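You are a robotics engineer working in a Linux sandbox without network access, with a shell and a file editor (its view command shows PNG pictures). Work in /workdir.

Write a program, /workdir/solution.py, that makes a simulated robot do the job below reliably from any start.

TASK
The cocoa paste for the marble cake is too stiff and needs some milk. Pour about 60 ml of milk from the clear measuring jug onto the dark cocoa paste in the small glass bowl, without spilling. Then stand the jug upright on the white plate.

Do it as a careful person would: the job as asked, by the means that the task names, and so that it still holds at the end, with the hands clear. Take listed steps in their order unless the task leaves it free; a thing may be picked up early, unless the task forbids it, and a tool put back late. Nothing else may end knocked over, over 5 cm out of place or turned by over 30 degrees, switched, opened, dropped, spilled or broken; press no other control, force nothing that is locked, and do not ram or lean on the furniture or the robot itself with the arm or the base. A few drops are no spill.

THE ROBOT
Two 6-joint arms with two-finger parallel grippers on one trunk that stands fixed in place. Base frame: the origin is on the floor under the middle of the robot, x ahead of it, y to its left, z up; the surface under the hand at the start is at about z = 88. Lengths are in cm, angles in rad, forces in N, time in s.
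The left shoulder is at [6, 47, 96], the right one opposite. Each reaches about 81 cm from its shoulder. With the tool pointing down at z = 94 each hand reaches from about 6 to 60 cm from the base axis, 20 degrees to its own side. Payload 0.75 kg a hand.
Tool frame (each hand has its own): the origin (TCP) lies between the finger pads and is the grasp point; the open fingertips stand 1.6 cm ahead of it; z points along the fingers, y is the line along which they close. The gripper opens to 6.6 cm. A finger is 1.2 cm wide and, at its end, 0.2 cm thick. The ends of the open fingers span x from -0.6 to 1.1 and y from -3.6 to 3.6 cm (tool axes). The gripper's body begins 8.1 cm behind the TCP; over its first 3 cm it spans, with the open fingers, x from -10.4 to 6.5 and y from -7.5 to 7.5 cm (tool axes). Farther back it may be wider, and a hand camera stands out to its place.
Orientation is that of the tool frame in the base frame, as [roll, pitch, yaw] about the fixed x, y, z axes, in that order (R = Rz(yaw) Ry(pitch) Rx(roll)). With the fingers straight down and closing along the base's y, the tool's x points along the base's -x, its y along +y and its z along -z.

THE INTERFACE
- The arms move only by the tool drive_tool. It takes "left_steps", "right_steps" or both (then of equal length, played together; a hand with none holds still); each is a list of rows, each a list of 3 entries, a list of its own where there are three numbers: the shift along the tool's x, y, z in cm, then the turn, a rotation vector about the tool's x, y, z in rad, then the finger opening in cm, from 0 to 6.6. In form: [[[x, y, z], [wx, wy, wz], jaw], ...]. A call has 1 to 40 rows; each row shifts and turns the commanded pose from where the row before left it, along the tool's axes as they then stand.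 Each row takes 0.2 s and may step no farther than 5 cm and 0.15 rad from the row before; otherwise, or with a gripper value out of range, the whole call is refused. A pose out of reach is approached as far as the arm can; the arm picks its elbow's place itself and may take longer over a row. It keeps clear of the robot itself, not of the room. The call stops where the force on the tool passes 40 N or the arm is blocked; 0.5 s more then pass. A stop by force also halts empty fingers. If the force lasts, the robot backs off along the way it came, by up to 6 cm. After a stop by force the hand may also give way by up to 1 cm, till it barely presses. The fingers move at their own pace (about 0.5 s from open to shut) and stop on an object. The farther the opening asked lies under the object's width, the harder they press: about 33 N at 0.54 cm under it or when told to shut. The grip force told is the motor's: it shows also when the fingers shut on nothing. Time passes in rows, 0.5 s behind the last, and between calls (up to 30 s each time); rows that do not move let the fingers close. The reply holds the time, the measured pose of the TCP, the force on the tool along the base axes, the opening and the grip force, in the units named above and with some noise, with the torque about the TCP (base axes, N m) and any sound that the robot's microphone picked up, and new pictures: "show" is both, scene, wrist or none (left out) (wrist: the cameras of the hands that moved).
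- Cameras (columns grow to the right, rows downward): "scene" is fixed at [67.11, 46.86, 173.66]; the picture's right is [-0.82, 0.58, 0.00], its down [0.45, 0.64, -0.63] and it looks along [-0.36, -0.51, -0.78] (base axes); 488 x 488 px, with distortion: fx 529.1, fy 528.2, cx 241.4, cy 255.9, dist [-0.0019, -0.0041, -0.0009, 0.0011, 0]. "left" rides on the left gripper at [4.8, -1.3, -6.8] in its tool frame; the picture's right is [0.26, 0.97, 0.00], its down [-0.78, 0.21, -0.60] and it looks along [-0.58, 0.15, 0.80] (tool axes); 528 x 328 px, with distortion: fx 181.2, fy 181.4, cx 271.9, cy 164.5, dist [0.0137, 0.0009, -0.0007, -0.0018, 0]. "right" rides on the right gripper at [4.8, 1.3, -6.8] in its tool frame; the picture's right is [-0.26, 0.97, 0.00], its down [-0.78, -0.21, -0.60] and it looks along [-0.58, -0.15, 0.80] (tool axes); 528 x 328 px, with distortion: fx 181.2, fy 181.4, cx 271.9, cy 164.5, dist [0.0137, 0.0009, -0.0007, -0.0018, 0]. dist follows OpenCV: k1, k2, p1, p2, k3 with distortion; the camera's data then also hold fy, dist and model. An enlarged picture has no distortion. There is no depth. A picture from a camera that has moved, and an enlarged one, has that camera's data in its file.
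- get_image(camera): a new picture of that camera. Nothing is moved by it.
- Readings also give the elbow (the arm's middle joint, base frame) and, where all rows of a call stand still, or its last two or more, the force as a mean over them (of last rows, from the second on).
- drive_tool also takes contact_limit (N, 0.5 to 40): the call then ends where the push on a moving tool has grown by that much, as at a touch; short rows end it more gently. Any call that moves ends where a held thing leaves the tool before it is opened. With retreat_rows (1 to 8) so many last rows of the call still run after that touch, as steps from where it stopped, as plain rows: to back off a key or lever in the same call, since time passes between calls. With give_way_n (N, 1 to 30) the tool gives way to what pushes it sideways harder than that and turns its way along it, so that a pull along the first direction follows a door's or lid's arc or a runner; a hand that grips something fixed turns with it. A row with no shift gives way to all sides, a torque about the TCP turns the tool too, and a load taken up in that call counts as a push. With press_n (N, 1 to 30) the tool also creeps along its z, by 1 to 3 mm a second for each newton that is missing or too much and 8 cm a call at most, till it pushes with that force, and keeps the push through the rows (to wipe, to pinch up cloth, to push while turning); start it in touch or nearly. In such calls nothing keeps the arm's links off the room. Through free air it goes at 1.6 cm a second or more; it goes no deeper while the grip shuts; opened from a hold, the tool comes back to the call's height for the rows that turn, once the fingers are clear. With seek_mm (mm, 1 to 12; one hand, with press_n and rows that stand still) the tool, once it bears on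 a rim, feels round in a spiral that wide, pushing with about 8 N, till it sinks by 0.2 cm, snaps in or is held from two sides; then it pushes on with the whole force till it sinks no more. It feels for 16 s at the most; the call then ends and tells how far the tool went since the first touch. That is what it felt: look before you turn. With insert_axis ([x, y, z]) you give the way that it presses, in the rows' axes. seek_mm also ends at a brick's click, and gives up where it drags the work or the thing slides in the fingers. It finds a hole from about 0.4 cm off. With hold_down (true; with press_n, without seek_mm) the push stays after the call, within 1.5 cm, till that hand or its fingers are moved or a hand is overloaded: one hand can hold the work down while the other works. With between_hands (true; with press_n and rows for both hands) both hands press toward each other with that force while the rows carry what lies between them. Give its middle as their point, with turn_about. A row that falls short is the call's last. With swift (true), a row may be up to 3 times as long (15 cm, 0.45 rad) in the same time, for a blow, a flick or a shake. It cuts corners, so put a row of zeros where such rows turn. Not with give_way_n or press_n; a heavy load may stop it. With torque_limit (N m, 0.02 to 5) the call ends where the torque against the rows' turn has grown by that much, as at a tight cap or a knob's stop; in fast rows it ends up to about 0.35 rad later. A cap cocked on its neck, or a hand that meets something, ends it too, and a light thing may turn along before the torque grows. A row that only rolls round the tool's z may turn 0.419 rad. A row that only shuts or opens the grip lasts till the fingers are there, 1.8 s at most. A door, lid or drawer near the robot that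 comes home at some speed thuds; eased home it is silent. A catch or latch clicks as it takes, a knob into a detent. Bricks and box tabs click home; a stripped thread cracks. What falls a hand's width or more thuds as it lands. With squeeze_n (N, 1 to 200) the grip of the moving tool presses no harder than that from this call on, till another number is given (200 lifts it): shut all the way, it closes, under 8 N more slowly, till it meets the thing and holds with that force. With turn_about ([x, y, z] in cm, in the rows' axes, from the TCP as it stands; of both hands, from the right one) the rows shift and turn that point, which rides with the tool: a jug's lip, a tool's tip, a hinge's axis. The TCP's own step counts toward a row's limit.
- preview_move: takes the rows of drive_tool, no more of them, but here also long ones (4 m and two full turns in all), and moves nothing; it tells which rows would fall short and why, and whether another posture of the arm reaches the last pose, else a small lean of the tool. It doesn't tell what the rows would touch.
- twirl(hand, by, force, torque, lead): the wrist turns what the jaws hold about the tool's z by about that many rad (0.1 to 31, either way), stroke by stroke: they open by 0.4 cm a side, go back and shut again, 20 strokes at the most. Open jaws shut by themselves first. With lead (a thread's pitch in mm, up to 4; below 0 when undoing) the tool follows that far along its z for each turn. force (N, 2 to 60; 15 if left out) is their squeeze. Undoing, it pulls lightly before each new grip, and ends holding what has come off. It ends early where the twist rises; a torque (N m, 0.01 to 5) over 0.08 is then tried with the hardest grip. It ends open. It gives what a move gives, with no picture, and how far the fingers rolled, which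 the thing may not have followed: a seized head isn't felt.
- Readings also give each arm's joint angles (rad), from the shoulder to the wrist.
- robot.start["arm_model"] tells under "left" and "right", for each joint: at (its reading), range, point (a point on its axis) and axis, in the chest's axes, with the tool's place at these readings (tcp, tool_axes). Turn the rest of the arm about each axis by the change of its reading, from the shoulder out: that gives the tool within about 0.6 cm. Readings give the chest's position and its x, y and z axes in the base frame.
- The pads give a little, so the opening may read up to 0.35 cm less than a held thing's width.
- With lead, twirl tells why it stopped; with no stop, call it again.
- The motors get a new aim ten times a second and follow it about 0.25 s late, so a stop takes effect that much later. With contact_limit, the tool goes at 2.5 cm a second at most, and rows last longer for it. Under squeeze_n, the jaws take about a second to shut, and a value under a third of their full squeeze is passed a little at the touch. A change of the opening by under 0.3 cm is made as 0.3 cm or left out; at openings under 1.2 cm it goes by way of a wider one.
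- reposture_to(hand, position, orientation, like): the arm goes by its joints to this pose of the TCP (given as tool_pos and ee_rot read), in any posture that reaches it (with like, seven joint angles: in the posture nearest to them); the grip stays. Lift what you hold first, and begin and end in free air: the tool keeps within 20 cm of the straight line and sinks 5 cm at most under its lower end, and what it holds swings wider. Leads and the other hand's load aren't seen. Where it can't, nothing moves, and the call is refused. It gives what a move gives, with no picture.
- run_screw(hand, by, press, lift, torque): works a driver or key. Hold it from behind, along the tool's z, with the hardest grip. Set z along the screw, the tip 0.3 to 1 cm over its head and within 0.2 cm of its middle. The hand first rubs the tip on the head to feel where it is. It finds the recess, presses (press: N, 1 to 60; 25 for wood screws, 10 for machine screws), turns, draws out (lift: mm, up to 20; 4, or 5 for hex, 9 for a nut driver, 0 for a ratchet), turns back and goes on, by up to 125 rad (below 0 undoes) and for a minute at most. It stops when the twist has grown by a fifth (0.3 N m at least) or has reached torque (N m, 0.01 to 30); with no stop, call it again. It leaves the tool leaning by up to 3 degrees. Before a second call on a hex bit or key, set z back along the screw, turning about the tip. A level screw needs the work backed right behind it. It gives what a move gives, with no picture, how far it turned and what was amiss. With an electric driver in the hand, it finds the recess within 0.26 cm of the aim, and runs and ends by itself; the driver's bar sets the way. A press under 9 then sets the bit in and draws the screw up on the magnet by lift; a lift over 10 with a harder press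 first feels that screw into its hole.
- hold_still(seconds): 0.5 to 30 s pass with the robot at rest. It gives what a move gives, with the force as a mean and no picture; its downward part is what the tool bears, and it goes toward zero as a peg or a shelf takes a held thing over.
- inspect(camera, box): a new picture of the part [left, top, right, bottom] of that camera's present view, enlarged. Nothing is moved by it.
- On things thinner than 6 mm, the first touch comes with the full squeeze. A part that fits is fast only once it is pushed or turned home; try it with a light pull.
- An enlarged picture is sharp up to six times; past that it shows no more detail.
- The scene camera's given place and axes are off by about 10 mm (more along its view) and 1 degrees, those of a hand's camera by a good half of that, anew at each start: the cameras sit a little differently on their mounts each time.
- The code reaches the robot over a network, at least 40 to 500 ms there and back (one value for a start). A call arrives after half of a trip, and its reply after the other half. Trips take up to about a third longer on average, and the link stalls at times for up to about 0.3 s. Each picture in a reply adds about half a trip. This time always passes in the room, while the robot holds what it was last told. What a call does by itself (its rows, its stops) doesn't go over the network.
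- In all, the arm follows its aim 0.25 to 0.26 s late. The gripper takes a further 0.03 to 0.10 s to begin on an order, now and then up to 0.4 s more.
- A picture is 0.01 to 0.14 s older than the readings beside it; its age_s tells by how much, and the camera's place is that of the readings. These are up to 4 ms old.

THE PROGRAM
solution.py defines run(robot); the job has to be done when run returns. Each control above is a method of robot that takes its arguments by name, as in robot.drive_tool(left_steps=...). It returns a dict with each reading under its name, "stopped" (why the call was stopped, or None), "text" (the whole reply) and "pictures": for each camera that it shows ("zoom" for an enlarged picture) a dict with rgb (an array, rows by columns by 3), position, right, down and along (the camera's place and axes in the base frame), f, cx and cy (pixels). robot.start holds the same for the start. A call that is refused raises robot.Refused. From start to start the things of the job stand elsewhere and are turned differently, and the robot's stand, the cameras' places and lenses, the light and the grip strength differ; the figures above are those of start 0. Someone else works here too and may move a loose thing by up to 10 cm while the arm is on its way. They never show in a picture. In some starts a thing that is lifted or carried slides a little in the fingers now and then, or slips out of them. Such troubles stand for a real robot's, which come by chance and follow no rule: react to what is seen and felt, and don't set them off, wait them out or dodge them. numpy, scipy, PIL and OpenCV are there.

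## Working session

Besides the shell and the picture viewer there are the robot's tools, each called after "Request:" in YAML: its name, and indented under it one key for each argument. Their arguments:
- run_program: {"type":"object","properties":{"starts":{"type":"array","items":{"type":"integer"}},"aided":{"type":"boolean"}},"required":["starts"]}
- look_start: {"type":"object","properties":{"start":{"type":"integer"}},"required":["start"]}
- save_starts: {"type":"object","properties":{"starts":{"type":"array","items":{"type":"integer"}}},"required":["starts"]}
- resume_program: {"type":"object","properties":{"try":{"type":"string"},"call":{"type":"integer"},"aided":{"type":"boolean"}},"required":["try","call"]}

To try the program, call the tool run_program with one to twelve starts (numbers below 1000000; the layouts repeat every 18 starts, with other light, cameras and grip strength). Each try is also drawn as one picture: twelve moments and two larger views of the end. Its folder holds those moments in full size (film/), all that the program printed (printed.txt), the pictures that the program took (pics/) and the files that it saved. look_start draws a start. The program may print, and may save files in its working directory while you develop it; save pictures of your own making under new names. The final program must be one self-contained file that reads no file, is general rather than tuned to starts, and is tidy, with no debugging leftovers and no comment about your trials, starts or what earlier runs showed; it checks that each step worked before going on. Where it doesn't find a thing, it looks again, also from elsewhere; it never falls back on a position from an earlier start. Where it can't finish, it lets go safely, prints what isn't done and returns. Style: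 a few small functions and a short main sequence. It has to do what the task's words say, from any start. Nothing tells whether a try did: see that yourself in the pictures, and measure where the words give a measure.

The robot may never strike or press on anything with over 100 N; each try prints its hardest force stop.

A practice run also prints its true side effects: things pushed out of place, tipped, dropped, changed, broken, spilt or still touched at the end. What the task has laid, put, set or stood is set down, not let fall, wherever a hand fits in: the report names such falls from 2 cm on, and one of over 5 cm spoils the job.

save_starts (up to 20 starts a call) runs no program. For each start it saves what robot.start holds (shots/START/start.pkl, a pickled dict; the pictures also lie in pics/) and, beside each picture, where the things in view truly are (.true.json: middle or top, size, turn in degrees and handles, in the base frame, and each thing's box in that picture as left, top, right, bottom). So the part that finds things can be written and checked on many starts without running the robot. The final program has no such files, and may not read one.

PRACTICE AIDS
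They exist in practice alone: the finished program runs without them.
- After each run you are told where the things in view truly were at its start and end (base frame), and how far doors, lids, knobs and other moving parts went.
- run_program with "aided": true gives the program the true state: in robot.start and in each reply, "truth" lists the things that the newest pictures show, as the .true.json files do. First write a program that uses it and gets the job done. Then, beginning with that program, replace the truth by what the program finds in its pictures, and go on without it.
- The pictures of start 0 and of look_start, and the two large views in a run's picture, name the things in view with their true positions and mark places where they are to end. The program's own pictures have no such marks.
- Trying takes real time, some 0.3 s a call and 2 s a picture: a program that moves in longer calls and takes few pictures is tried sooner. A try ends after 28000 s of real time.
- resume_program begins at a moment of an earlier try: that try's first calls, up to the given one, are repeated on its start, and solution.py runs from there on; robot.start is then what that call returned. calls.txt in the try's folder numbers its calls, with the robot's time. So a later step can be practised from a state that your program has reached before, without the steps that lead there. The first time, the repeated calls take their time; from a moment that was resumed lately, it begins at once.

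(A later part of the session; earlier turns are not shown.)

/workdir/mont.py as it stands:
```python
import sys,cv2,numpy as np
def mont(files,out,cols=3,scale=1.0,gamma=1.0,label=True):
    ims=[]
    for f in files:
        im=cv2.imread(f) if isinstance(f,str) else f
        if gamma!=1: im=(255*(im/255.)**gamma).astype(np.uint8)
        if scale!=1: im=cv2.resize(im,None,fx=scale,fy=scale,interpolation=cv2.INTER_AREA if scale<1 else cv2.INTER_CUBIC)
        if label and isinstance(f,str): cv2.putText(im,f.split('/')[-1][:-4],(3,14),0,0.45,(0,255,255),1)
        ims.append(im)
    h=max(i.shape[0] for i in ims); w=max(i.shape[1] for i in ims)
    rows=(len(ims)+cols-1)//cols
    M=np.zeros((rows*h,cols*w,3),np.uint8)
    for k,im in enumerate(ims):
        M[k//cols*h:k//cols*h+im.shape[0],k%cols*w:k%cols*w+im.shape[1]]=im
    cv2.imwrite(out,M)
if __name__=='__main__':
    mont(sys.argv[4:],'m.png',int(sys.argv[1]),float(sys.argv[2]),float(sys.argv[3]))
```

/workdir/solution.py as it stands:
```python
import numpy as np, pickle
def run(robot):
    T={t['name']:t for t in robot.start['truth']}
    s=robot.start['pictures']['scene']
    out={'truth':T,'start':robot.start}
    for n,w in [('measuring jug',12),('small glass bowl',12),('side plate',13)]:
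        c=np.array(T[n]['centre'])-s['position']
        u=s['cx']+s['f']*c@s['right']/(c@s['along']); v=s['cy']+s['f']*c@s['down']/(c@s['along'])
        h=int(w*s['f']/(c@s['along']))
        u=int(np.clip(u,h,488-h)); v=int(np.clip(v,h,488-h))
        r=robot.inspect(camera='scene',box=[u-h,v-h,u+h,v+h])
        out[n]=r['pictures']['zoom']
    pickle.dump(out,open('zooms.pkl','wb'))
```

View /workdir/m.png

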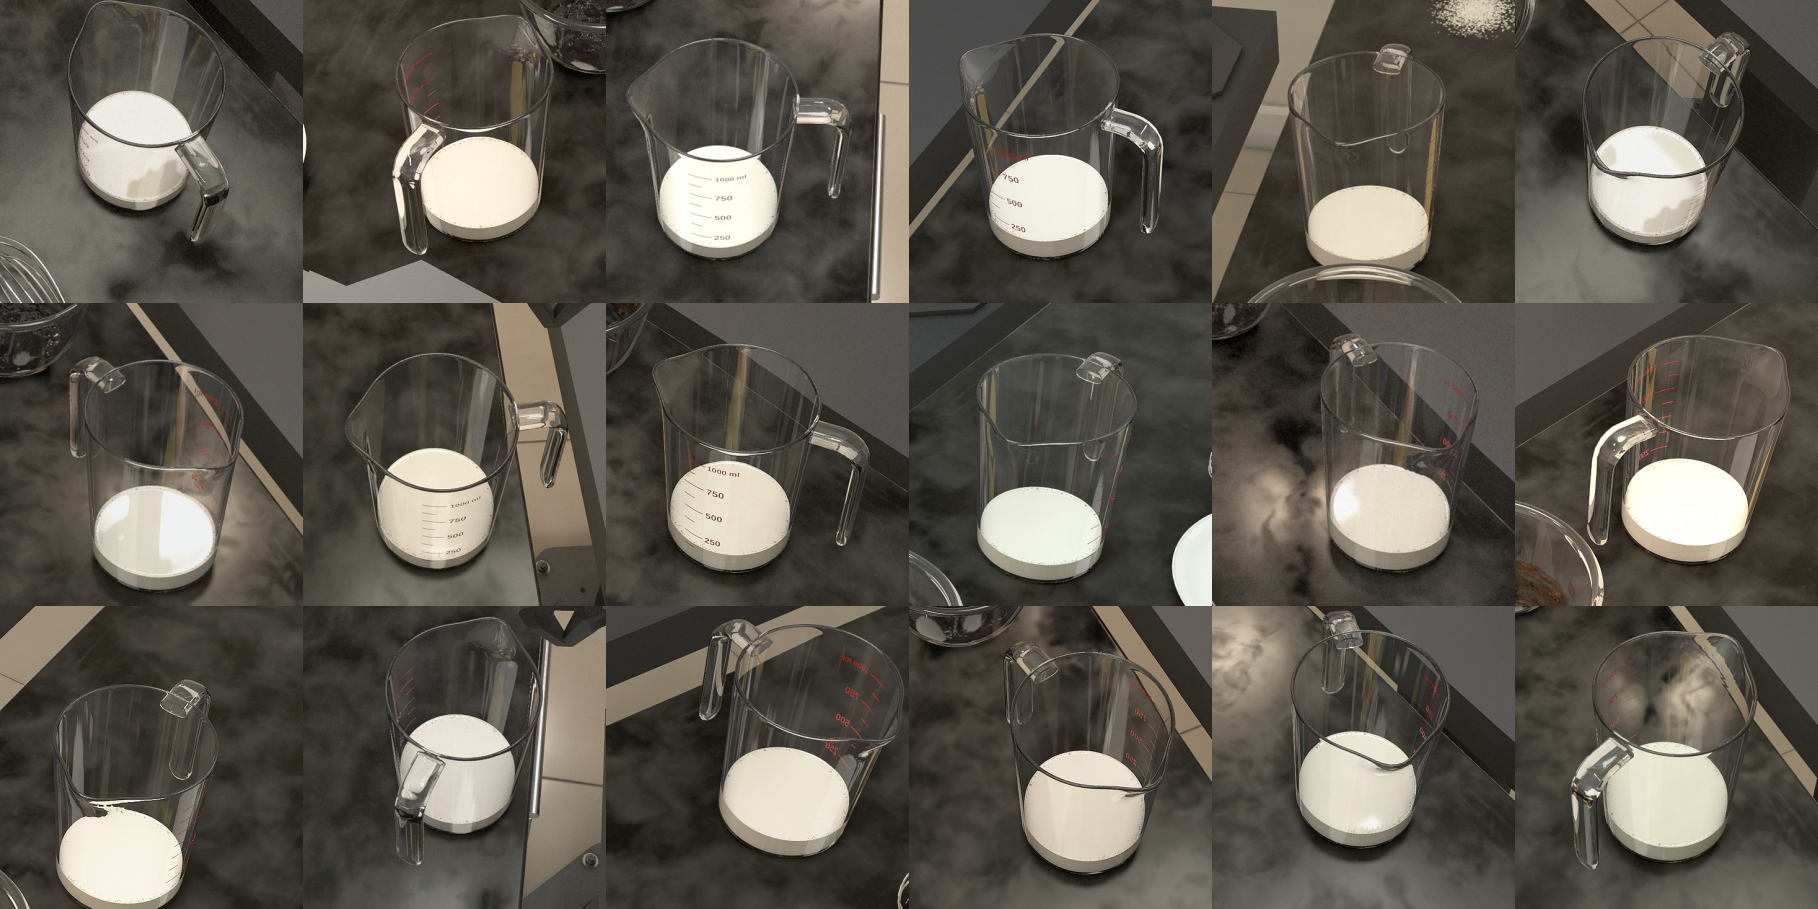

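```bash
cd /workdir; cat > fit1.py <<'E'
import pickle,numpy as np,cv2
from scipy.optimize import minimize
from scipy.ndimage import map_coordinates,gaussian_filter
from mont import mont
Z=[pickle.load(open(f'data/z{i}.pkl','rb')) for i in range(18)]
def proj(c,P):
    d=P-c['position']; z=d@c['along']
    return np.stack([c['cx']+c['f']*(d@c['right'])/z,c['cy']+c['f']*(d@c['down'])/z],-1)
ph=np.linspace(-np.pi,np.pi,181)
def rim(R,sp,w,p,dz=0,H=14.4):
    a=np.abs(np.pi-np.abs(ph))
    b=np.exp(-(a/w)**p)
    r=R+sp*b
    return np.stack([r*np.cos(ph),r*np.sin(ph),H+dz*b],-1)
def circ(r,z): return np.stack([r*np.cos(ph),r*np.sin(ph),z+0*ph],-1)
def place(P,x,y,z,yaw):
    c,s=np.cos(yaw),np.sin(yaw)
    return P@np.array([[c,s,0],[-s,c,0],[0,0,1]])+[x,y,z]
def ridge(im,s):
    g=np.log(im.astype(float).mean(2)+15)
    return gaussian_filter(np.hypot(gaussian_filter(g,0.8,order=(0,1)),gaussian_filter(g,0.8,order=(1,0))).clip(0,0.12),s)
def samp(E,uv): return map_coordinates(E,[uv[:,1],uv[:,0]],order=1,mode='constant')
if __name__=='__main__':
    poses=[]
    shape=np.array([5.87,1.35,0.35,2,0])
    for z in Z:
        t=z['truth']['measuring jug']; yaw=np.radians(t['yaw'])
        poses.append(np.array([t['centre'][0]-1.3*np.cos(yaw),t['centre'][1]-1.3*np.sin(yaw),88,yaw]))
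    E={s:[ridge(z['measuring jug']['rgb'],s) for z in Z] for s in (4,2,1)}
    for i,z in enumerate(Z):
        c=z['measuring jug']; best=[]
        for dx in np.arange(-4,4,.15):
            for dy in np.arange(-4,4,.15):
                best.append((samp(E[2][i],proj(c,place(rim(*shape),*(poses[i]+[dx,dy,0,0])))).mean(),dx,dy))
        _,dx,dy=max(best); poses[i]+=[dx,dy,0,0]
    for it,s in enumerate([2,2,1,1]):
        for i,z in enumerate(Z):
            c=z['measuring jug']; p0=poses[i].copy()
            f=lambda q:-samp(E[s][i],proj(c,place(rim(*shape),*(p0+[q[0],q[1],0,0])))).mean()
            q=minimize(f,[0,0],method='Nelder-Mead',options=dict(initial_simplex=[[0,0],[.1,0],[0,.1]])).x
            poses[i]=p0+[q[0],q[1],0,0]
        f=lambda sh:-sum(samp(E[s][i],proj(z['measuring jug'],place(rim(*sh),*poses[i]))).mean() for i,z in enumerate(Z))
        r=minimize(f,shape,method='Powell'); shape=r.x; print(shape,r.fun)
    pickle.dump((shape,poses),open('data/fit1.pkl','wb'))
    out=[]
    for i in [2,8,11,14]:
        c=Z[i]['measuring jug']; im=cv2.resize((255*(c['rgb'][:,:,::-1]/255)**.7).astype(np.uint8),None,fx=1.6,fy=1.6,interpolation=cv2.INTER_CUBIC)
        H=np.array([[6,0,13],[7,0,13],[8,0,13],[9,0,13],[10,0,13],[10,0,12],[10,0,11],[10,0,10],[10,0,8],[10,0,6],[10,0,4],[10,0,3],[10,0,2],[9,0,12],[9,0,10],[9,0,8],[9,0,6],[9,0,4]],float)
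        for P,col in [(rim(*shape)[::3],(0,255,0)),(circ(4.8,0)[::4],(0,0,255)),(circ(4.85,2)[::4],(255,0,0)),(H,(0,255,255))]:
            for u in proj(c,place(P,*poses[i])): cv2.circle(im,tuple(np.int32(((u+.5)*1.6-.5)*16)),24,col,-1,cv2.LINE_AA,4)
        out.append(im)
    mont(out,'m.png',2)
E
python3 fit1.py
```

```text
[5.85323125 1.24685294 0.33623902 1.69601223 0.05477104] -1.642473791160008
[5.85352512 1.22452405 0.32333293 1.76841773 0.04190006] -1.6493981183594664
[5.86616119 1.20746312 0.31389373 1.79412404 0.0179668 ] -1.7662659975441493
[ 5.87320777  1.18354699  0.31290384  1.87643742 -0.00740457] -1.7698549868983924/workdir/fit1.py:12: RuntimeWarning: invalid value encountered in power
  b=np.exp(-(a/w)**p)
```

View /workdir/m.png

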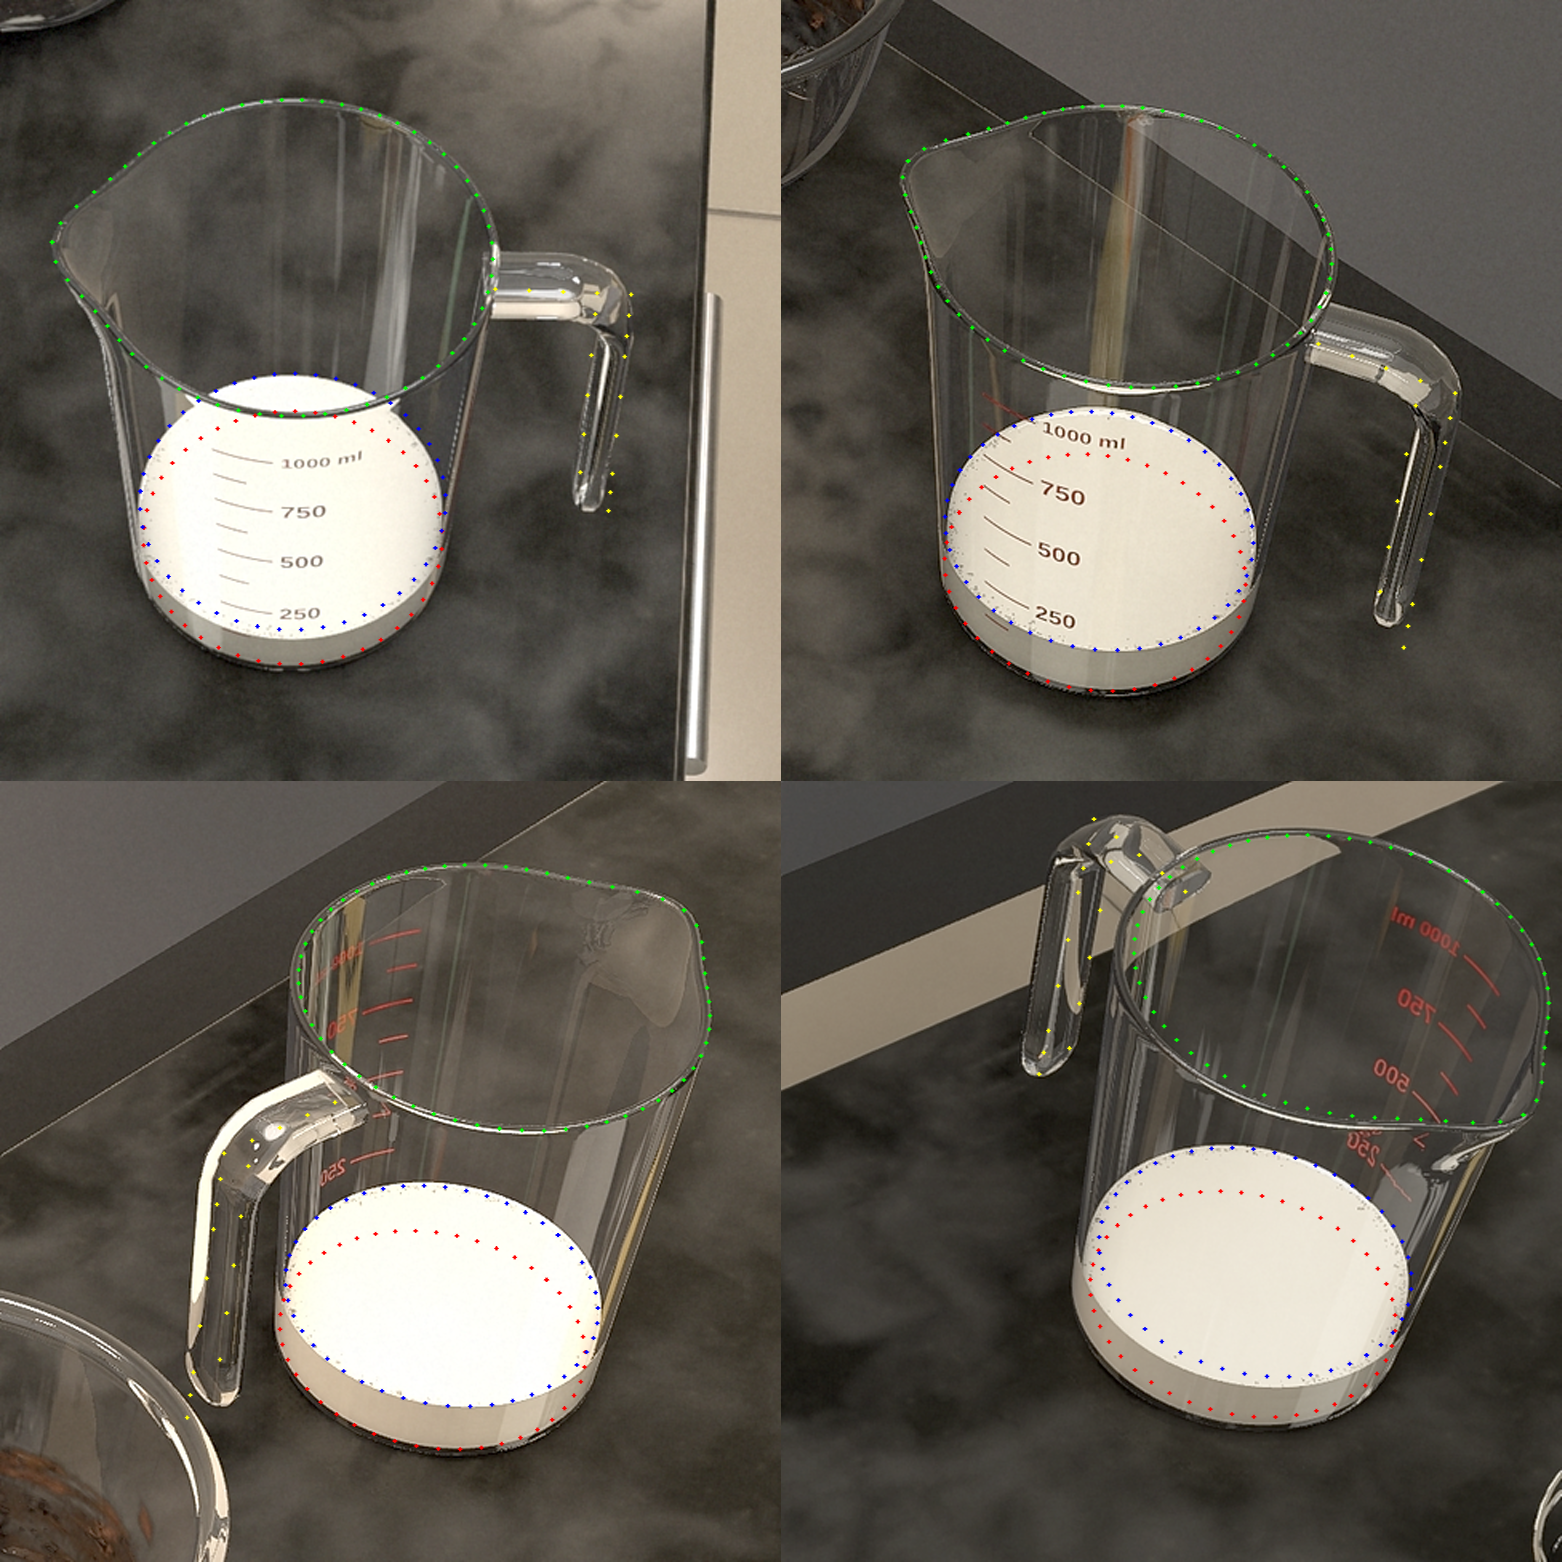

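```bash
cd /workdir
cat > base.py <<'E'
import numpy as np, pickle, cv2
from scipy.spatial.transform import Rotation as Rot
np.set_printoptions(precision=2,suppress=True,linewidth=200)
SH={'left':np.array([6,47,96.]),'right':np.array([6,-47,96.])}
def rz(a): return Rot.from_rotvec([0,0,a]).as_matrix()
def ry(a): return Rot.from_rotvec([0,a,0]).as_matrix()
def rx(a): return Rot.from_rotvec([a,0,0]).as_matrix()
def pose(p,R=np.eye(3)):
    T=np.eye(4); T[:3,:3]=R; T[:3,3]=p; return T
inv=np.linalg.inv
def ik(hand,T,flip=1):
    w=T[:3,3]-20*T[:3,2]-SH[hand]
    az=np.arctan2(w[1],w[0]); r=np.hypot(w[0],w[1]); d=np.hypot(r,w[2])
    if d>60.4 or d<12: return None
    up=np.arctan2(w[2],r)+np.arccos((d*d+30.58**2-900)/(2*d*30.58))
    fo=np.arctan2(w[2],r)-np.arccos((d*d-30.58**2+900)/(2*d*30))
    M=(rz(az)@ry(-fo)).T@T[:3,:3]@ry(-np.pi/2)
    q5=flip*np.arccos(np.clip(M[0,0],-1,1))
    q4=np.arctan2(flip*M[1,0],-flip*M[2,0]); q6=np.arctan2(flip*M[0,1],flip*M[0,2])
    s=-1 if hand=='left' else 1
    q1=1.3734-up
    return np.array([s*az,q1,0,np.pi/2-q1-fo,s*q4,q5,s*q6])
class Arm:
    def __init__(s,robot,hand):
        s.robot,s.hand=robot,hand; s.r=robot.start; s.cmd=s.meas(); s.jaw=6.6
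    def meas(s):
        return pose(s.r[s.hand+'_tool_pos'],Rot.from_euler('xyz',s.r[s.hand+'_ee_rot']).as_matrix())
    def rows(s,Ts,jaw):
        out=[]; c=s.cmd
        for T in Ts:
            D=inv(c)@T; out.append([D[:3,3].tolist(),Rot.from_matrix(D[:3,:3]).as_rotvec().tolist(),jaw]); c=T
        return out
    def play(s,Ts,jaw=None,show=None,**kw):
        if jaw is not None: s.jaw=jaw
        for k in range(0,len(Ts),40):
            part=Ts[k:k+40]; a=dict(kw)
            if show and k+40>=len(Ts): a['show']=show
            s.r=s.robot.drive_tool(**{s.hand+'_steps':s.rows(part,s.jaw)},**a)
            s.cmd=part[-1]
            if s.r['stopped']:
                print('STOP',s.r['stopped']); s.cmd=s.meas(); break
        return s.r
    def line(s,T,v=3,w=0.12,A=None):
        A=s.cmd if A is None else A
        rv=Rot.from_matrix(T[:3,:3]@A[:3,:3].T).as_rotvec(); d=T[:3,3]-A[:3,3]
        n=int(max(1,np.ceil(1.5*max(np.linalg.norm(d)/v,np.linalg.norm(rv)/w))))
        u=np.arange(1,n+1)/n; u=u*u*(3-2*u)
        return [pose(A[:3,3]+t*d,Rot.from_rotvec(t*rv).as_matrix()@A[:3,:3]) for t in u]
    def go(s,T,v=3,w=0.12,**kw): return s.play(s.line(T,v,w),**kw)
    def rep(s,tag=''):
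        D=inv(s.cmd)@s.meas(); h=s.hand
        j=[t for t in s.r.get('truth',[]) if t['name']=='measuring jug']
        print(tag,'t',s.r['time'],'err',s.meas()[:3,3]-s.cmd[:3,3],np.degrees(Rot.from_matrix(D[:3,:3]).as_rotvec()),'F',s.r[h+'_contact_force'],'gap',s.r[h+'_finger_gap'],s.r[h+'_finger_force'],[(t['centre'],t['yaw'],t['tilt']) for t in j])
def jug_true(r):
    t=[t for t in r['truth'] if t['name']=='measuring jug'][0]; y=np.radians(t['yaw'])
    return pose([t['centre'][0]-1.4*np.cos(y),t['centre'][1]-1.4*np.sin(y),88],rz(y))
def graspT(pitch,r,z):
    return pose([r,0,z],rz(np.pi)@ry(np.pi/2+pitch))
E
cat > e1.py <<'E'
def run(robot):
    a=Arm(robot,'left')
    print(ik('left',a.cmd),robot.start['left_joint angles'])
    for k in range(3):
        a.play([a.cmd]); a.rep('still')
    J=jug_true(robot.start)
    for pitch,r,z in [(90,9.3,9.5),(60,9.2,11.5),(45,9.3,8),(20,8.5,12.5)]:
        G=J@graspT(np.radians(pitch),r,z)
        P=G@pose([0,0,-7])
        H=pose(P[:3,3]*[1,1,0]+[0,0,112],P[:3,:3])
        a.go(H); a.go(P,show='wrist'); a.rep('pre'); print(ik('left',a.meas()),a.r['left_joint angles'])
        a.go(G,v=1.5,show='both'); a.rep('at')
        a.play([a.cmd]*4,jaw=0,show='both'); a.rep('shut %d'%pitch)
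        a.go(pose([0,0,5])@G,v=1,show='both'); a.rep('lifted')
        a.play([a.cmd]*20,show='both'); a.rep('later')
        s=robot.start['pictures']['scene']; c=J[:3,3]+[0,0,14]+4*J[:3,0]-s['position']
        u=int(s['cx']+s['f']*c@s['right']/(c@s['along'])); v=int(s['cy']+s['f']*c@s['down']/(c@s['along']))
        robot.inspect(camera='scene',box=[u-70,v-70,u+70,v+70])
        a.go(G,v=1,show='both'); a.rep('down')
        a.play([a.cmd]*4,jaw=6.6); a.go(P,show='both'); a.rep('back'); J=jug_true(a.r)
        a.go(H)
E
cat base.py e1.py > solution.py
```

```text
(no output)
```

Request:
run_program:
  starts: [9]
  aided: true

```text
start 9: the program ran to its end; ended at 107 s after 47 calls; force stops 0; side effects: none; picture: runs/006_start9/film.png
truly, at the start (base frame, cm): measuring jug middle [44.3, 11.1, 95.2], turned 92.0 degrees; small glass bowl middle [42.7, -14.7, 92.5], turned -102.0 degrees; side plate middle [64.0, 16.0, 89.0], turned -90.0 degrees; oven glove middle [35.7, -76.9, 89.4], turned -86.0 degrees; pastry brush middle [63.0, -44.5, 88.6], turned -2.0 degrees
truly, at the end (base frame, cm): measuring jug middle [43.7, 11.6, 95.2], turned 85.0 degrees; small glass bowl middle [42.7, -14.7, 92.5], turned -102.0 degrees; side plate middle [64.0, 16.0, 89.0], turned -90.0 degrees; whisk middle [53.5, 36.0, 90.7], turned -87.0 degrees; large glass bowl middle [68.0, 40.0, 93.2], turned -90.0 degrees; oven glove middle [35.7, -76.9, 89.4], turned -86.0 degrees; pastry brush middle [63.0, -44.5, 88.6], turned -2.0 degrees; bamboo skewer middle [65.7, -7.5, 88.2], turned -90.0 degrees; teaspoon middle [80.0, 10.0, 88.7], turned -90.0 degrees
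truly, parts that move: baking cupboard drawer slides from 0 (shut) to 475 (open) mm: 0 at the start, 0 to 0 on the way, 0 at the end
95.2], 91.0, 0)]
shut 60 t 39.0 err [0.08 0.13 0.56] [-0.43 -0.71  0.11] F [2.7, 0.2, 9.0] gap 2.18 32.9 [([44.5, 11.2, 95.3], 91.0, 0)]
lifted t 41.9 err [-0.04  0.22 -1.28] [ 1.13  0.48 -0.79] F [-8.8, 2.9, -11.3] gap 2.15 32.7 [([43.7, 12.4, 96.6], 87.0, 14)]
later t 47.0 err [ 0.05  0.17 -1.1 ] [ 0.9   0.37 -0.69] F [-5.5, 2.7, -8.2] gap 2.15 33.0 [([43.7, 12.4, 96.7], 87.0, 14)]
down t 50.2 err [0.18 0.12 0.78] [-0.68 -0.71  0.35] F [4.8, -0.3, 9.6] gap 2.15 33.3 [([44.2, 11.3, 95.4], 88.0, 2)]
back t 53.9 err [ 0.13 -0.14 -1.59] [ 2.13  0.18 -1.04] F [-0.7, -0.4, -9.5] gap 6.59 0.0 [([44.0, 11.3, 95.2], 88.0, 0)]
pre t 59.4 err [0.04 0.11 0.6 ] [-0.27 -0.38  0.56] F [2.8, 0.5, 7.3] gap 6.59 0.0 [([44.0, 11.3, 95.2], 88.0, 0)]
[ 0.22  0.18  0.    1.7   0.84  1.23 -1.68] [0.216, 0.178, 0.0, 1.695, 0.838, 1.229, -1.677]
at t 61.8 err [0.18 0.13 0.63] [-0.25 -0.5   0.52] F [2.5, 0.5, 6.0] gap 6.59 0.2 [([44.0, 11.3, 95.2], 88.0, 0)]
shut 45 t 64.1 err [0.16 0.12 0.54] [-0.33 -0.61  0.55] F [-0.5, -0.2, 5.5] gap 2.15 33.1 [([44.0, 11.3, 95.3], 88.0, 0)]
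lifted t 66.7 err [-0.04  0.1  -2.13] [ 1.96  0.54 -1.77] F [-1.9, 0.2, -12.3] gap 2.15 32.6 [([43.5, 11.6, 96.2], 86.0, 10)]
later t 71.8 err [ 0.04  0.05 -1.87] [ 1.73  0.44 -1.48] F [2.8, -1.6, -9.7] gap 2.15 32.7 [([43.6, 11.6, 96.3], 86.0, 11)]
down t 75.0 err [0.18 0.05 0.78] [-0.16 -0.73  0.71] F [3.9, 0.8, 7.4] gap 2.15 32.3 [([43.7, 11.3, 95.4], 86.0, 1)]
back t 78.9 err [-0.23 -0.08 -1.42] [ 1.44 -0.36 -1.61] F [-0.3, -1.0, -9.3] gap 6.59 0.0 [([43.7, 11.4, 95.2], 86.0, 0)]
pre t 85.1 err [-0.01  0.11  0.62] [ 0.22 -0.42  0.5 ] F [3.1, 0.5, 5.9] gap 6.59 0.1 [([43.7, 11.4, 95.2], 86.0, 0)]
[ 0.08  0.25  0.    1.78  1.26  1.42 -2.01] [0.077, 0.255, 0.0, 1.777, 1.262, 1.419, -2.016]
at t 87.4 err [-0.07  0.2   0.44] [ 0.26 -0.3   0.27] F [-2.3, 2.7, 3.9] gap 6.59 0.1 [([43.7, 11.4, 95.2], 86.0, 0)]
shut 20 t 89.8 err [0.05 0.2  0.37] [-0.16 -0.3   0.06] F [0.2, 1.6, 5.2] gap 2.15 33.1 [([43.7, 11.4, 95.2], 87.0, 0)]
lifted t 92.5 err [ 0.11  0.07 -2.1 ] [ 0.56  0.32 -2.66] F [-1.0, -0.3, -12.1] gap 2.15 33.4 [([43.6, 12.7, 96.4], 85.0, 12)]
later t 97.6 err [ 0.15  0.03 -1.83] [ 0.61  0.25 -2.29] F [2.4, -0.9, -9.6] gap 2.15 32.9 [([43.6, 12.9, 96.5], 85.0, 14)]
down t 100.8 err [0.12 0.03 0.78] [-0.25 -0.71  0.26] F [4.3, 1.0, 7.4] gap 2.15 33.0 [([43.6, 11.4, 95.5], 85.0, 2)]
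back t 104.8 err [ 0.11 -0.14 -1.24] [ 0.5  -0.61 -1.66] F [5.0, -1.5, -6.8] gap 6.59 0.1 [([43.7, 11.6, 95.2], 85.0, 0)]
```

```bash
cd /workdir; head -16 runs/006_start9/printed.txt; ls runs/006_start9/pics/*.png | xargs -n1 basename | tr '\n' ' '; cd runs/006_start9/pics; Z=$(ls *zoom.png); L=""; for z in $Z; do n=$((10#${z:0:3}-1)); L="$L $(printf %03d $n)_left.png"; done; python3 /workdir/mont.py 4 0.9 0.7 $Z $L; mv m.png /workdir/
```

```text
[ 1.04  0.25  0.    0.83 -0.    2.07  1.04] [1.04, 0.255, 0.0, 0.829, 0.0, 2.07, 1.038]
still t 0.9 err [ 0.    0.   -0.01] [-0.06 -0.   -0.  ] F [0.2, 1.8, -1.2] gap 6.59 0.0 [([44.3, 11.1, 95.2], 92.0, 0)]
still t 1.9 err [ 0.    0.   -0.01] [-0.06 -0.   -0.  ] F [0.7, 0.6, -1.7] gap 6.59 0.1 [([44.3, 11.1, 95.2], 92.0, 0)]
still t 2.9 err [-0.01  0.   -0.01] [-0.06 -0.   -0.  ] F [-0.8, 1.6, -1.4] gap 6.59 0.1 [([44.3, 11.1, 95.2], 92.0, 0)]
pre t 9.3 err [ 0.23 -0.18 -1.23] [ 1.52  0.68 -0.2 ] F [22.2, -17.8, 8.5] gap 6.59 0.0 [([44.3, 11.1, 95.2], 92.0, 0)]
[ 0.63  0.44  0.    1.04  0.01  1.69 -0.9 ] [0.634, 0.442, 0.0, 1.04, 0.005, 1.688, -0.899]
at t 11.6 err [ 0.08  0.   -0.94] [ 1.12  0.51 -0.42] F [17.4, -12.8, 4.1] gap 6.59 0.2 [([44.3, 11.1, 95.2], 92.0, 0)]
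shut 90 t 13.9 err [ 0.05  0.02 -0.95] [ 1.12  0.51 -0.14] F [12.2, -8.5, 1.1] gap 2.04 33.1 [([44.4, 11.1, 95.2], 91.0, 0)]
lifted t 16.6 err [-0.03  0.07 -1.41] [ 1.7   0.91 -0.15] F [-8.7, 6.3, -12.9] gap 2.04 32.8 [([44.4, 11.1, 99.7], 91.0, 1)]
later t 21.8 err [ 0.04 -0.01 -1.23] [ 1.41  0.8  -0.14] F [-2.8, 3.0, -7.7] gap 2.04 32.8 [([44.4, 11.1, 99.8], 91.0, 1)]
down t 24.9 err [ 0.06 -0.01 -0.61] [ 0.89  0.4  -0.08] F [14.9, -10.9, 5.0] gap 2.04 32.6 [([44.5, 11.1, 95.4], 91.0, 1)]
back t 28.6 err [-0.09 -0.08 -1.19] [ 1.07  0.63 -0.08] F [-7.8, 6.5, -9.8] gap 6.55 0.1 [([44.5, 11.2, 95.2], 91.0, 0)]
pre t 34.4 err [ 0.29 -0.04 -0.88] [ 1.19  0.42 -0.89] F [18.6, -6.4, 5.9] gap 6.55 0.2 [([44.5, 11.2, 95.2], 91.0, 0)]
[ 0.36  0.19  0.    1.45  0.5   1.34 -1.26] [0.361, 0.194, 0.0, 1.454, 0.501, 1.34, -1.262]
at t 36.8 err [0.16 0.2  0.6 ] [-0.57 -0.42  0.06] F [2.7, 0.6, 8.0] gap 6.55 0.1 [([44.5, 11.2, 95.2], 91.0, 0)]
shut 60 t 39.0 err [0.08 0.13 0.56] [-0.43 -0.71  0.11] F [2.7, 0.2, 9.0] gap 2.18 32.9 [([44.5, 11.2, 95.3], 91.0, 0)]
000_left.png 000_right.png 000_scene.png 006_left.png 007_left.png 007_scene.png 008_left.png 008_scene.png 009_left.png 009_scene.png 010_left.png 010_scene.png 011_zoom.png 012_left.png 012_scene.png 014_left.png 014_scene.png 017_left.png 019_left.png 019_scene.png 020_left.png 020_scene.png 021_left.png 021_scene.png 022_left.png 022_scene.png 023_zoom.png 024_left.png 024_scene.png 026_left.png 026_scene.png 029_left.png 031_left.png 031_scene.png 032_left.png 032_scene.png 033_left.png 033_scene.png 034_left.png 034_scene.png 035_zoom.png 036_left.png 036_scene.png 038_left.png 038_scene.png 041_left.png 043_left.png 043_scene.png 044_left.png 044_scene.png 045_left.png 045_scene.png 046_left.png 046_scene.png 047_zoom.png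 048_left.png 048_scene.png 050_left.png 050_scene.png 
```

View /workdir/m.png

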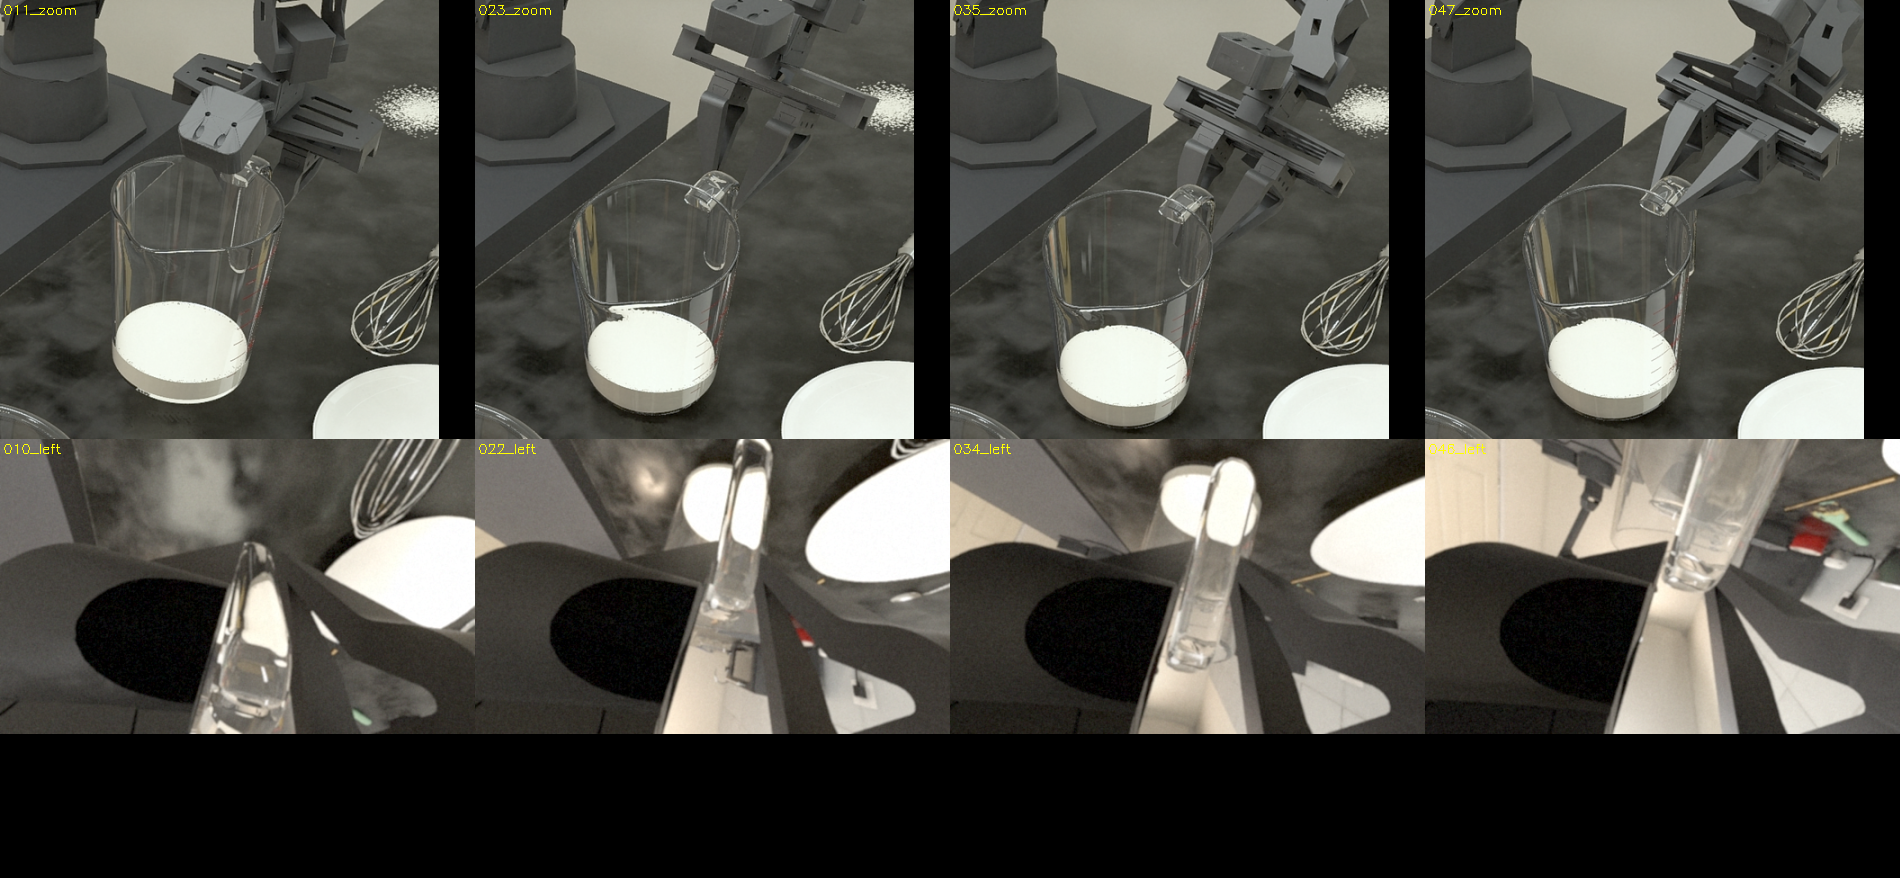

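```bash
cd /workdir; cat >> base.py <<'E'
def graspR(pitch,side,r,z,deep=0):
    return pose([r,0,z],rz(side*np.pi/2)@ry(np.pi/2+pitch))@pose([0,0,deep])
def zoom(robot,P,w=12,cam='scene',s=None):
    s=s or robot.start['pictures']['scene']; c=P-s['position']; H,W=s['rgb'].shape[:2]
    h=int(w*s['f']/(c@s['along']))
    u=int(np.clip(s['cx']+s['f']*c@s['right']/(c@s['along']),h,W-h)); v=int(np.clip(s['cy']+s['f']*c@s['down']/(c@s['along']),h,H-h))
    return robot.inspect(camera=cam,box=[u-h,v-h,u+h,v+h])
def tj(r):
    return [(t['centre'],t['yaw'],t['tilt']) for t in r['truth'] if t['name']=='measuring jug']
def settle(a,T,n=2):
    for k in range(n):
        e=T[:3,3]-a.meas()[:3,3]
        a.play([pose(e*0.8)@a.cmd]*2)
E
cat > e1.py <<'E'
def run(robot):
    a=Arm(robot,'left')
    J=jug_true(robot.start); d=np.radians
    tests=[('R',0,1,9.4,9.5,0),('R',30,1,9.4,9,0.5),('R',50,1,9.4,8,0.5),('T',0,7.7,12.9),('T',65,8.2,7),('T',45,7.2,9),('T',75,8.8,8)]
    if abs(J[1,0])>0.5: tests=tests[3:]
    else: tests=tests[:3]
    for t in tests:
        G=J@(graspR(d(t[1]),t[2] if J[0,0]>0 else t[2],*t[3:]) if t[0]=='R' else graspT(d(t[1]),*t[2:]))
        jaw=3.6 if t[0]=='R' else 6.6
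        P=G@pose([0,0,-8])
        H=pose(P[:3,3]*[1,1,0]+[0,0,113],P[:3,:3])
        print(t,ik('left',G),ik('left',H))
        a.go(H,jaw=jaw); a.go(P,show='wrist'); settle(a,P)
        a.go(pose(G[:3,3]-P[:3,3])@a.cmd,v=1.5); settle(a,G,1); a.play([a.cmd],show='both'); a.rep('at'); G0=a.cmd
        a.play([a.cmd]*4,jaw=0,squeeze_n=200)
        a.go(pose([0,0,8])@G,v=1,show='both'); print(' lifted',tj(a.r),a.r['left_finger_gap'])
        zoom(robot,J[:3,3]+[0,0,14]+4*J[:3,0],15)
        for sq in (200,25,18,13,9):
            a.play([a.cmd]*15,show='scene',squeeze_n=sq); print('  ',sq,tj(a.r),a.r['left_finger_gap'],a.r['left_finger_force'])
            if tj(a.r)[0][2]>14: break
        a.go(G0,v=1,show='scene')
        a.play([a.cmd]*4,jaw=jaw,squeeze_n=200); a.go(P,show='scene'); print(' back',tj(a.r)); J=jug_true(a.r)
        a.go(H)
E
cat base.py e1.py > solution.py
```

```text
(no output)
```

Request:
run_program:
  starts: [9,14]
  aided: true

```text
start 9: the program ran to its end; ended at 139 s after 62 calls; force stops 0; side effects: none; picture: runs/007_start9/film.png
truly, at the start (base frame, cm): measuring jug middle [44.3, 11.1, 95.2], turned 92.0 degrees; small glass bowl middle [42.7, -14.7, 92.5], turned -102.0 degrees; side plate middle [64.0, 16.0, 89.0], turned -90.0 degrees; oven glove middle [35.7, -76.9, 89.4], turned -86.0 degrees; pastry brush middle [63.0, -44.5, 88.6], turned -2.0 degrees
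truly, at the end (base frame, cm): measuring jug middle [44.7, 12.4, 95.2], turned 81.0 degrees; small glass bowl middle [42.7, -14.7, 92.5], turned -102.0 degrees; side plate middle [64.0, 16.0, 89.0], turned -90.0 degrees; whisk middle [53.5, 36.0, 90.7], turned -87.0 degrees; large glass bowl middle [68.0, 40.0, 93.2], turned -90.0 degrees; oven glove middle [35.7, -76.9, 89.4], turned -86.0 degrees; bamboo skewer middle [65.7, -7.5, 88.2], turned -90.0 degrees; teaspoon middle [80.0, 10.0, 88.7], turned -90.0 degrees; pastry brush middle [63.0, -44.5, 88.6], turned -2.0 degrees
('T', 0, 7.7, 12.9) [ 0.25  0.39  0.    1.94  1.77  1.36 -2.35] [ 0.04  0.12  0.    1.86  1.6   1.5  -1.98]
at t 15.4 err [-0.16  0.15  0.2 ] [ 0.06 -0.42 -0.27] F [-13.9, 5.7, 2.8] gap 6.59 0.0 [([44.3, 11.1, 95.2], 92.0, 0)]
 lifted [([43.9, 12.1, 100.2], 88.0, 9)] 2.15
   200 [([44.0, 12.1, 100.4], 88.0, 9)] 2.15 33.5
   25 [([44.1, 12.2, 100.6], 88.0, 10)] 2.15 32.8
   18 [([44.0, 13.4, 100.1], 88.0, 19)] 2.18 17.6
 back [([45.5, 11.8, 95.2], 84.0, 0)]
('T', 65, 8.2, 7) [ 0.45  0.39  0.    1.46  0.45  1.17 -1.37] [ 0.38  0.36  0.    0.9   0.42  1.74 -1.19]
at t 56.3 err [0.21 0.1  0.66] [-0.44 -0.38  0.11] F [3.4, 0.0, 6.4] gap 6.59 0.0 [([45.5, 11.8, 95.2], 84.0, 0)]
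 lifted [([45.4, 12.6, 97.4], 81.0, 30)] 1.96
   200 [([45.4, 12.6, 97.4], 81.0, 31)] 1.96 33.1
 back [([45.3, 12.0, 95.2], 83.0, 0)]
('T', 45, 7.2, 9) [ 0.35  0.37  0.    1.57  0.85  1.16 -1.68] [ 0.22  0.27  0.    1.17  0.78  1.59 -1.41]
at t 87.5 err [0.19 0.13 0.61] [-0.22 -0.32  0.27] F [2.8, -0.7, 5.6] gap 6.59 0.0 [([45.3, 12.0, 95.2], 83.0, 0)]
 lifted [([45.3, 14.2, 97.3], 81.0, 28)] 1.48
   200 [([45.5, 14.4, 97.4], 81.0, 30)] 1.48 32.7
 back [([45.1, 12.3, 95.2], 82.0, 0)]
('T', 75, 8.8, 8) [ 0.5   0.4   0.    1.38  0.26  1.28 -1.27] [ 0.46  0.44  0.    0.73  0.26  1.88 -1.16]
at t 119.0 err [0.13 0.17 0.66] [-0.44 -0.47  0.17] F [3.5, -1.6, 7.6] gap 6.59 0.0 [([45.1, 12.3, 95.2], 82.0, 0)]
 lifted [([44.5, 13.2, 99.3], 78.0, 22)] 2.15
   200 [([44.6, 13.2, 99.4], 78.0, 22)] 2.15 33.0
 back [([44.7, 12.4, 95.2], 81.0, 0)]

start 14: the program ran to its end; ended at 130 s after 57 calls; force stops 0; side effects: none; picture: runs/007_start14/film.png
truly, at the start (base frame, cm): measuring jug middle [43.6, 17.4, 95.2], turned -174.0 degrees; small glass bowl middle [56.3, -18.0, 92.5], turned -143.0 degrees; side plate middle [69.0, 11.0, 89.0], turned -90.0 degrees; oven glove middle [40.7, -81.9, 89.4], turned -86.0 degrees
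truly, at the end (base frame, cm): measuring jug middle [42.7, 14.6, 95.2], turned -179.0 degrees; small glass bowl middle [56.3, -18.0, 92.5], turned -143.0 degrees; side plate middle [69.0, 11.0, 89.0], turned -90.0 degrees; whisk middle [58.5, 31.0, 90.7], turned -87.0 degrees; large glass bowl middle [73.0, 35.0, 93.2], turned -90.0 degrees; oven glove middle [40.7, -81.9, 89.4], turned -86.0 degrees
('R', 0, 1, 9.4, 9.5, 0) [ 0.37  0.28  0.    2.32  1.98  1.33 -2.65] [ 0.1  -0.19  0.    2.23  1.66  1.39 -2.05]
at t 13.8 err [-0.25  0.01  0.42] [-0.12 -0.66  0.16] F [-8.8, 4.3, 4.9] gap 3.59 0.1 [([43.6, 17.4, 95.2], -174.0, 0)]
 lifted [([42.6, 17.4, 100.9], -175.0, 6)] 0.59
   200 [([42.7, 17.4, 101.1], -175.0, 6)] 0.59 31.0
   25 [([42.8, 17.4, 101.3], -175.0, 6)] 0.59 30.7
   18 [([42.8, 17.4, 101.4], -175.0, 6)] 0.59 18.9
   13 [([42.8, 17.4, 101.4], -175.0, 6)] 0.59 12.6
   9 [([42.8, 17.4, 101.3], -175.0, 7)] 0.66 11.2
 back [([42.9, 17.1, 95.2], -175.0, 0)]
('R', 30, 1, 9.4, 9, 0.5) [ 0.46  0.05  0.    2.2   1.43  0.84 -2.05] [ 0.25 -0.27  0.    1.95  1.06  1.22 -1.5 ]
at t 56.1 err [-0.19  0.15  0.29] [-0.07 -0.62 -0.25] F [-10.4, 6.8, 1.1] gap 3.63 0.1 [([43.1, 16.9, 95.3], -176.0, 1)]
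 lifted [([42.5, 16.8, 100.7], -178.0, 8)] 0.82
   200 [([42.5, 16.8, 100.9], -178.0, 8)] 0.82 30.5
   25 [([42.6, 16.8, 101.0], -177.0, 8)] 0.82 31.2
   18 [([42.5, 16.8, 101.1], -177.0, 8)] 0.82 19.5
   13 [([42.5, 16.9, 101.1], -177.0, 8)] 0.82 12.5
   9 [([42.5, 16.9, 101.2], -177.0, 8)] 0.86 9.6
 back [([42.8, 16.4, 95.2], 178.0, 0)]
('R', 50, 1, 9.4, 8, 0.5) [ 0.55  0.07  0.    2.01  0.83  0.87 -1.55] [ 0.41 -0.13  0.    1.64  0.66  1.38 -1.24]
at t 97.5 err [ 0.74 -0.01  1.8 ] [-2.2  -1.76  1.54] F [3.3, 3.4, 16.5] gap 3.59 0.1 [([43.3, 15.2, 95.2], -177.0, 0)]
 lifted [([42.5, 15.1, 99.8], 179.0, 7)] 0.94
   200 [([42.6, 15.1, 100.1], 179.0, 7)] 0.94 31.2
   25 [([42.6, 15.1, 100.2], 179.0, 7)] 0.94 31.1
   18 [([42.6, 15.2, 100.0], 179.0, 9)] 0.97 19.7
   13 [([42.5, 15.0, 99.7], 179.0, 11)] 1.05 14.5
   9 [([42.5, 14.9, 99.6], 178.0, 13)] 1.09 10.9
 back [([42.7, 14.6, 95.2], -179.0, 0)]
```

```bash
cd /workdir/runs/007_start14/pics; Z=$(ls *zoom.png); ls *left.png | tr '\n' ' '; python3 /workdir/mont.py 3 1.05 0.7 $Z $(ls *left.png | sed -n '2p;5p;8p;3p;6p;9p'); mv m.png /workdir/
```

```text
000_left.png 003_left.png 009_left.png 011_left.png 023_left.png 030_left.png 032_left.png 044_left.png 051_left.png 053_left.png 
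```

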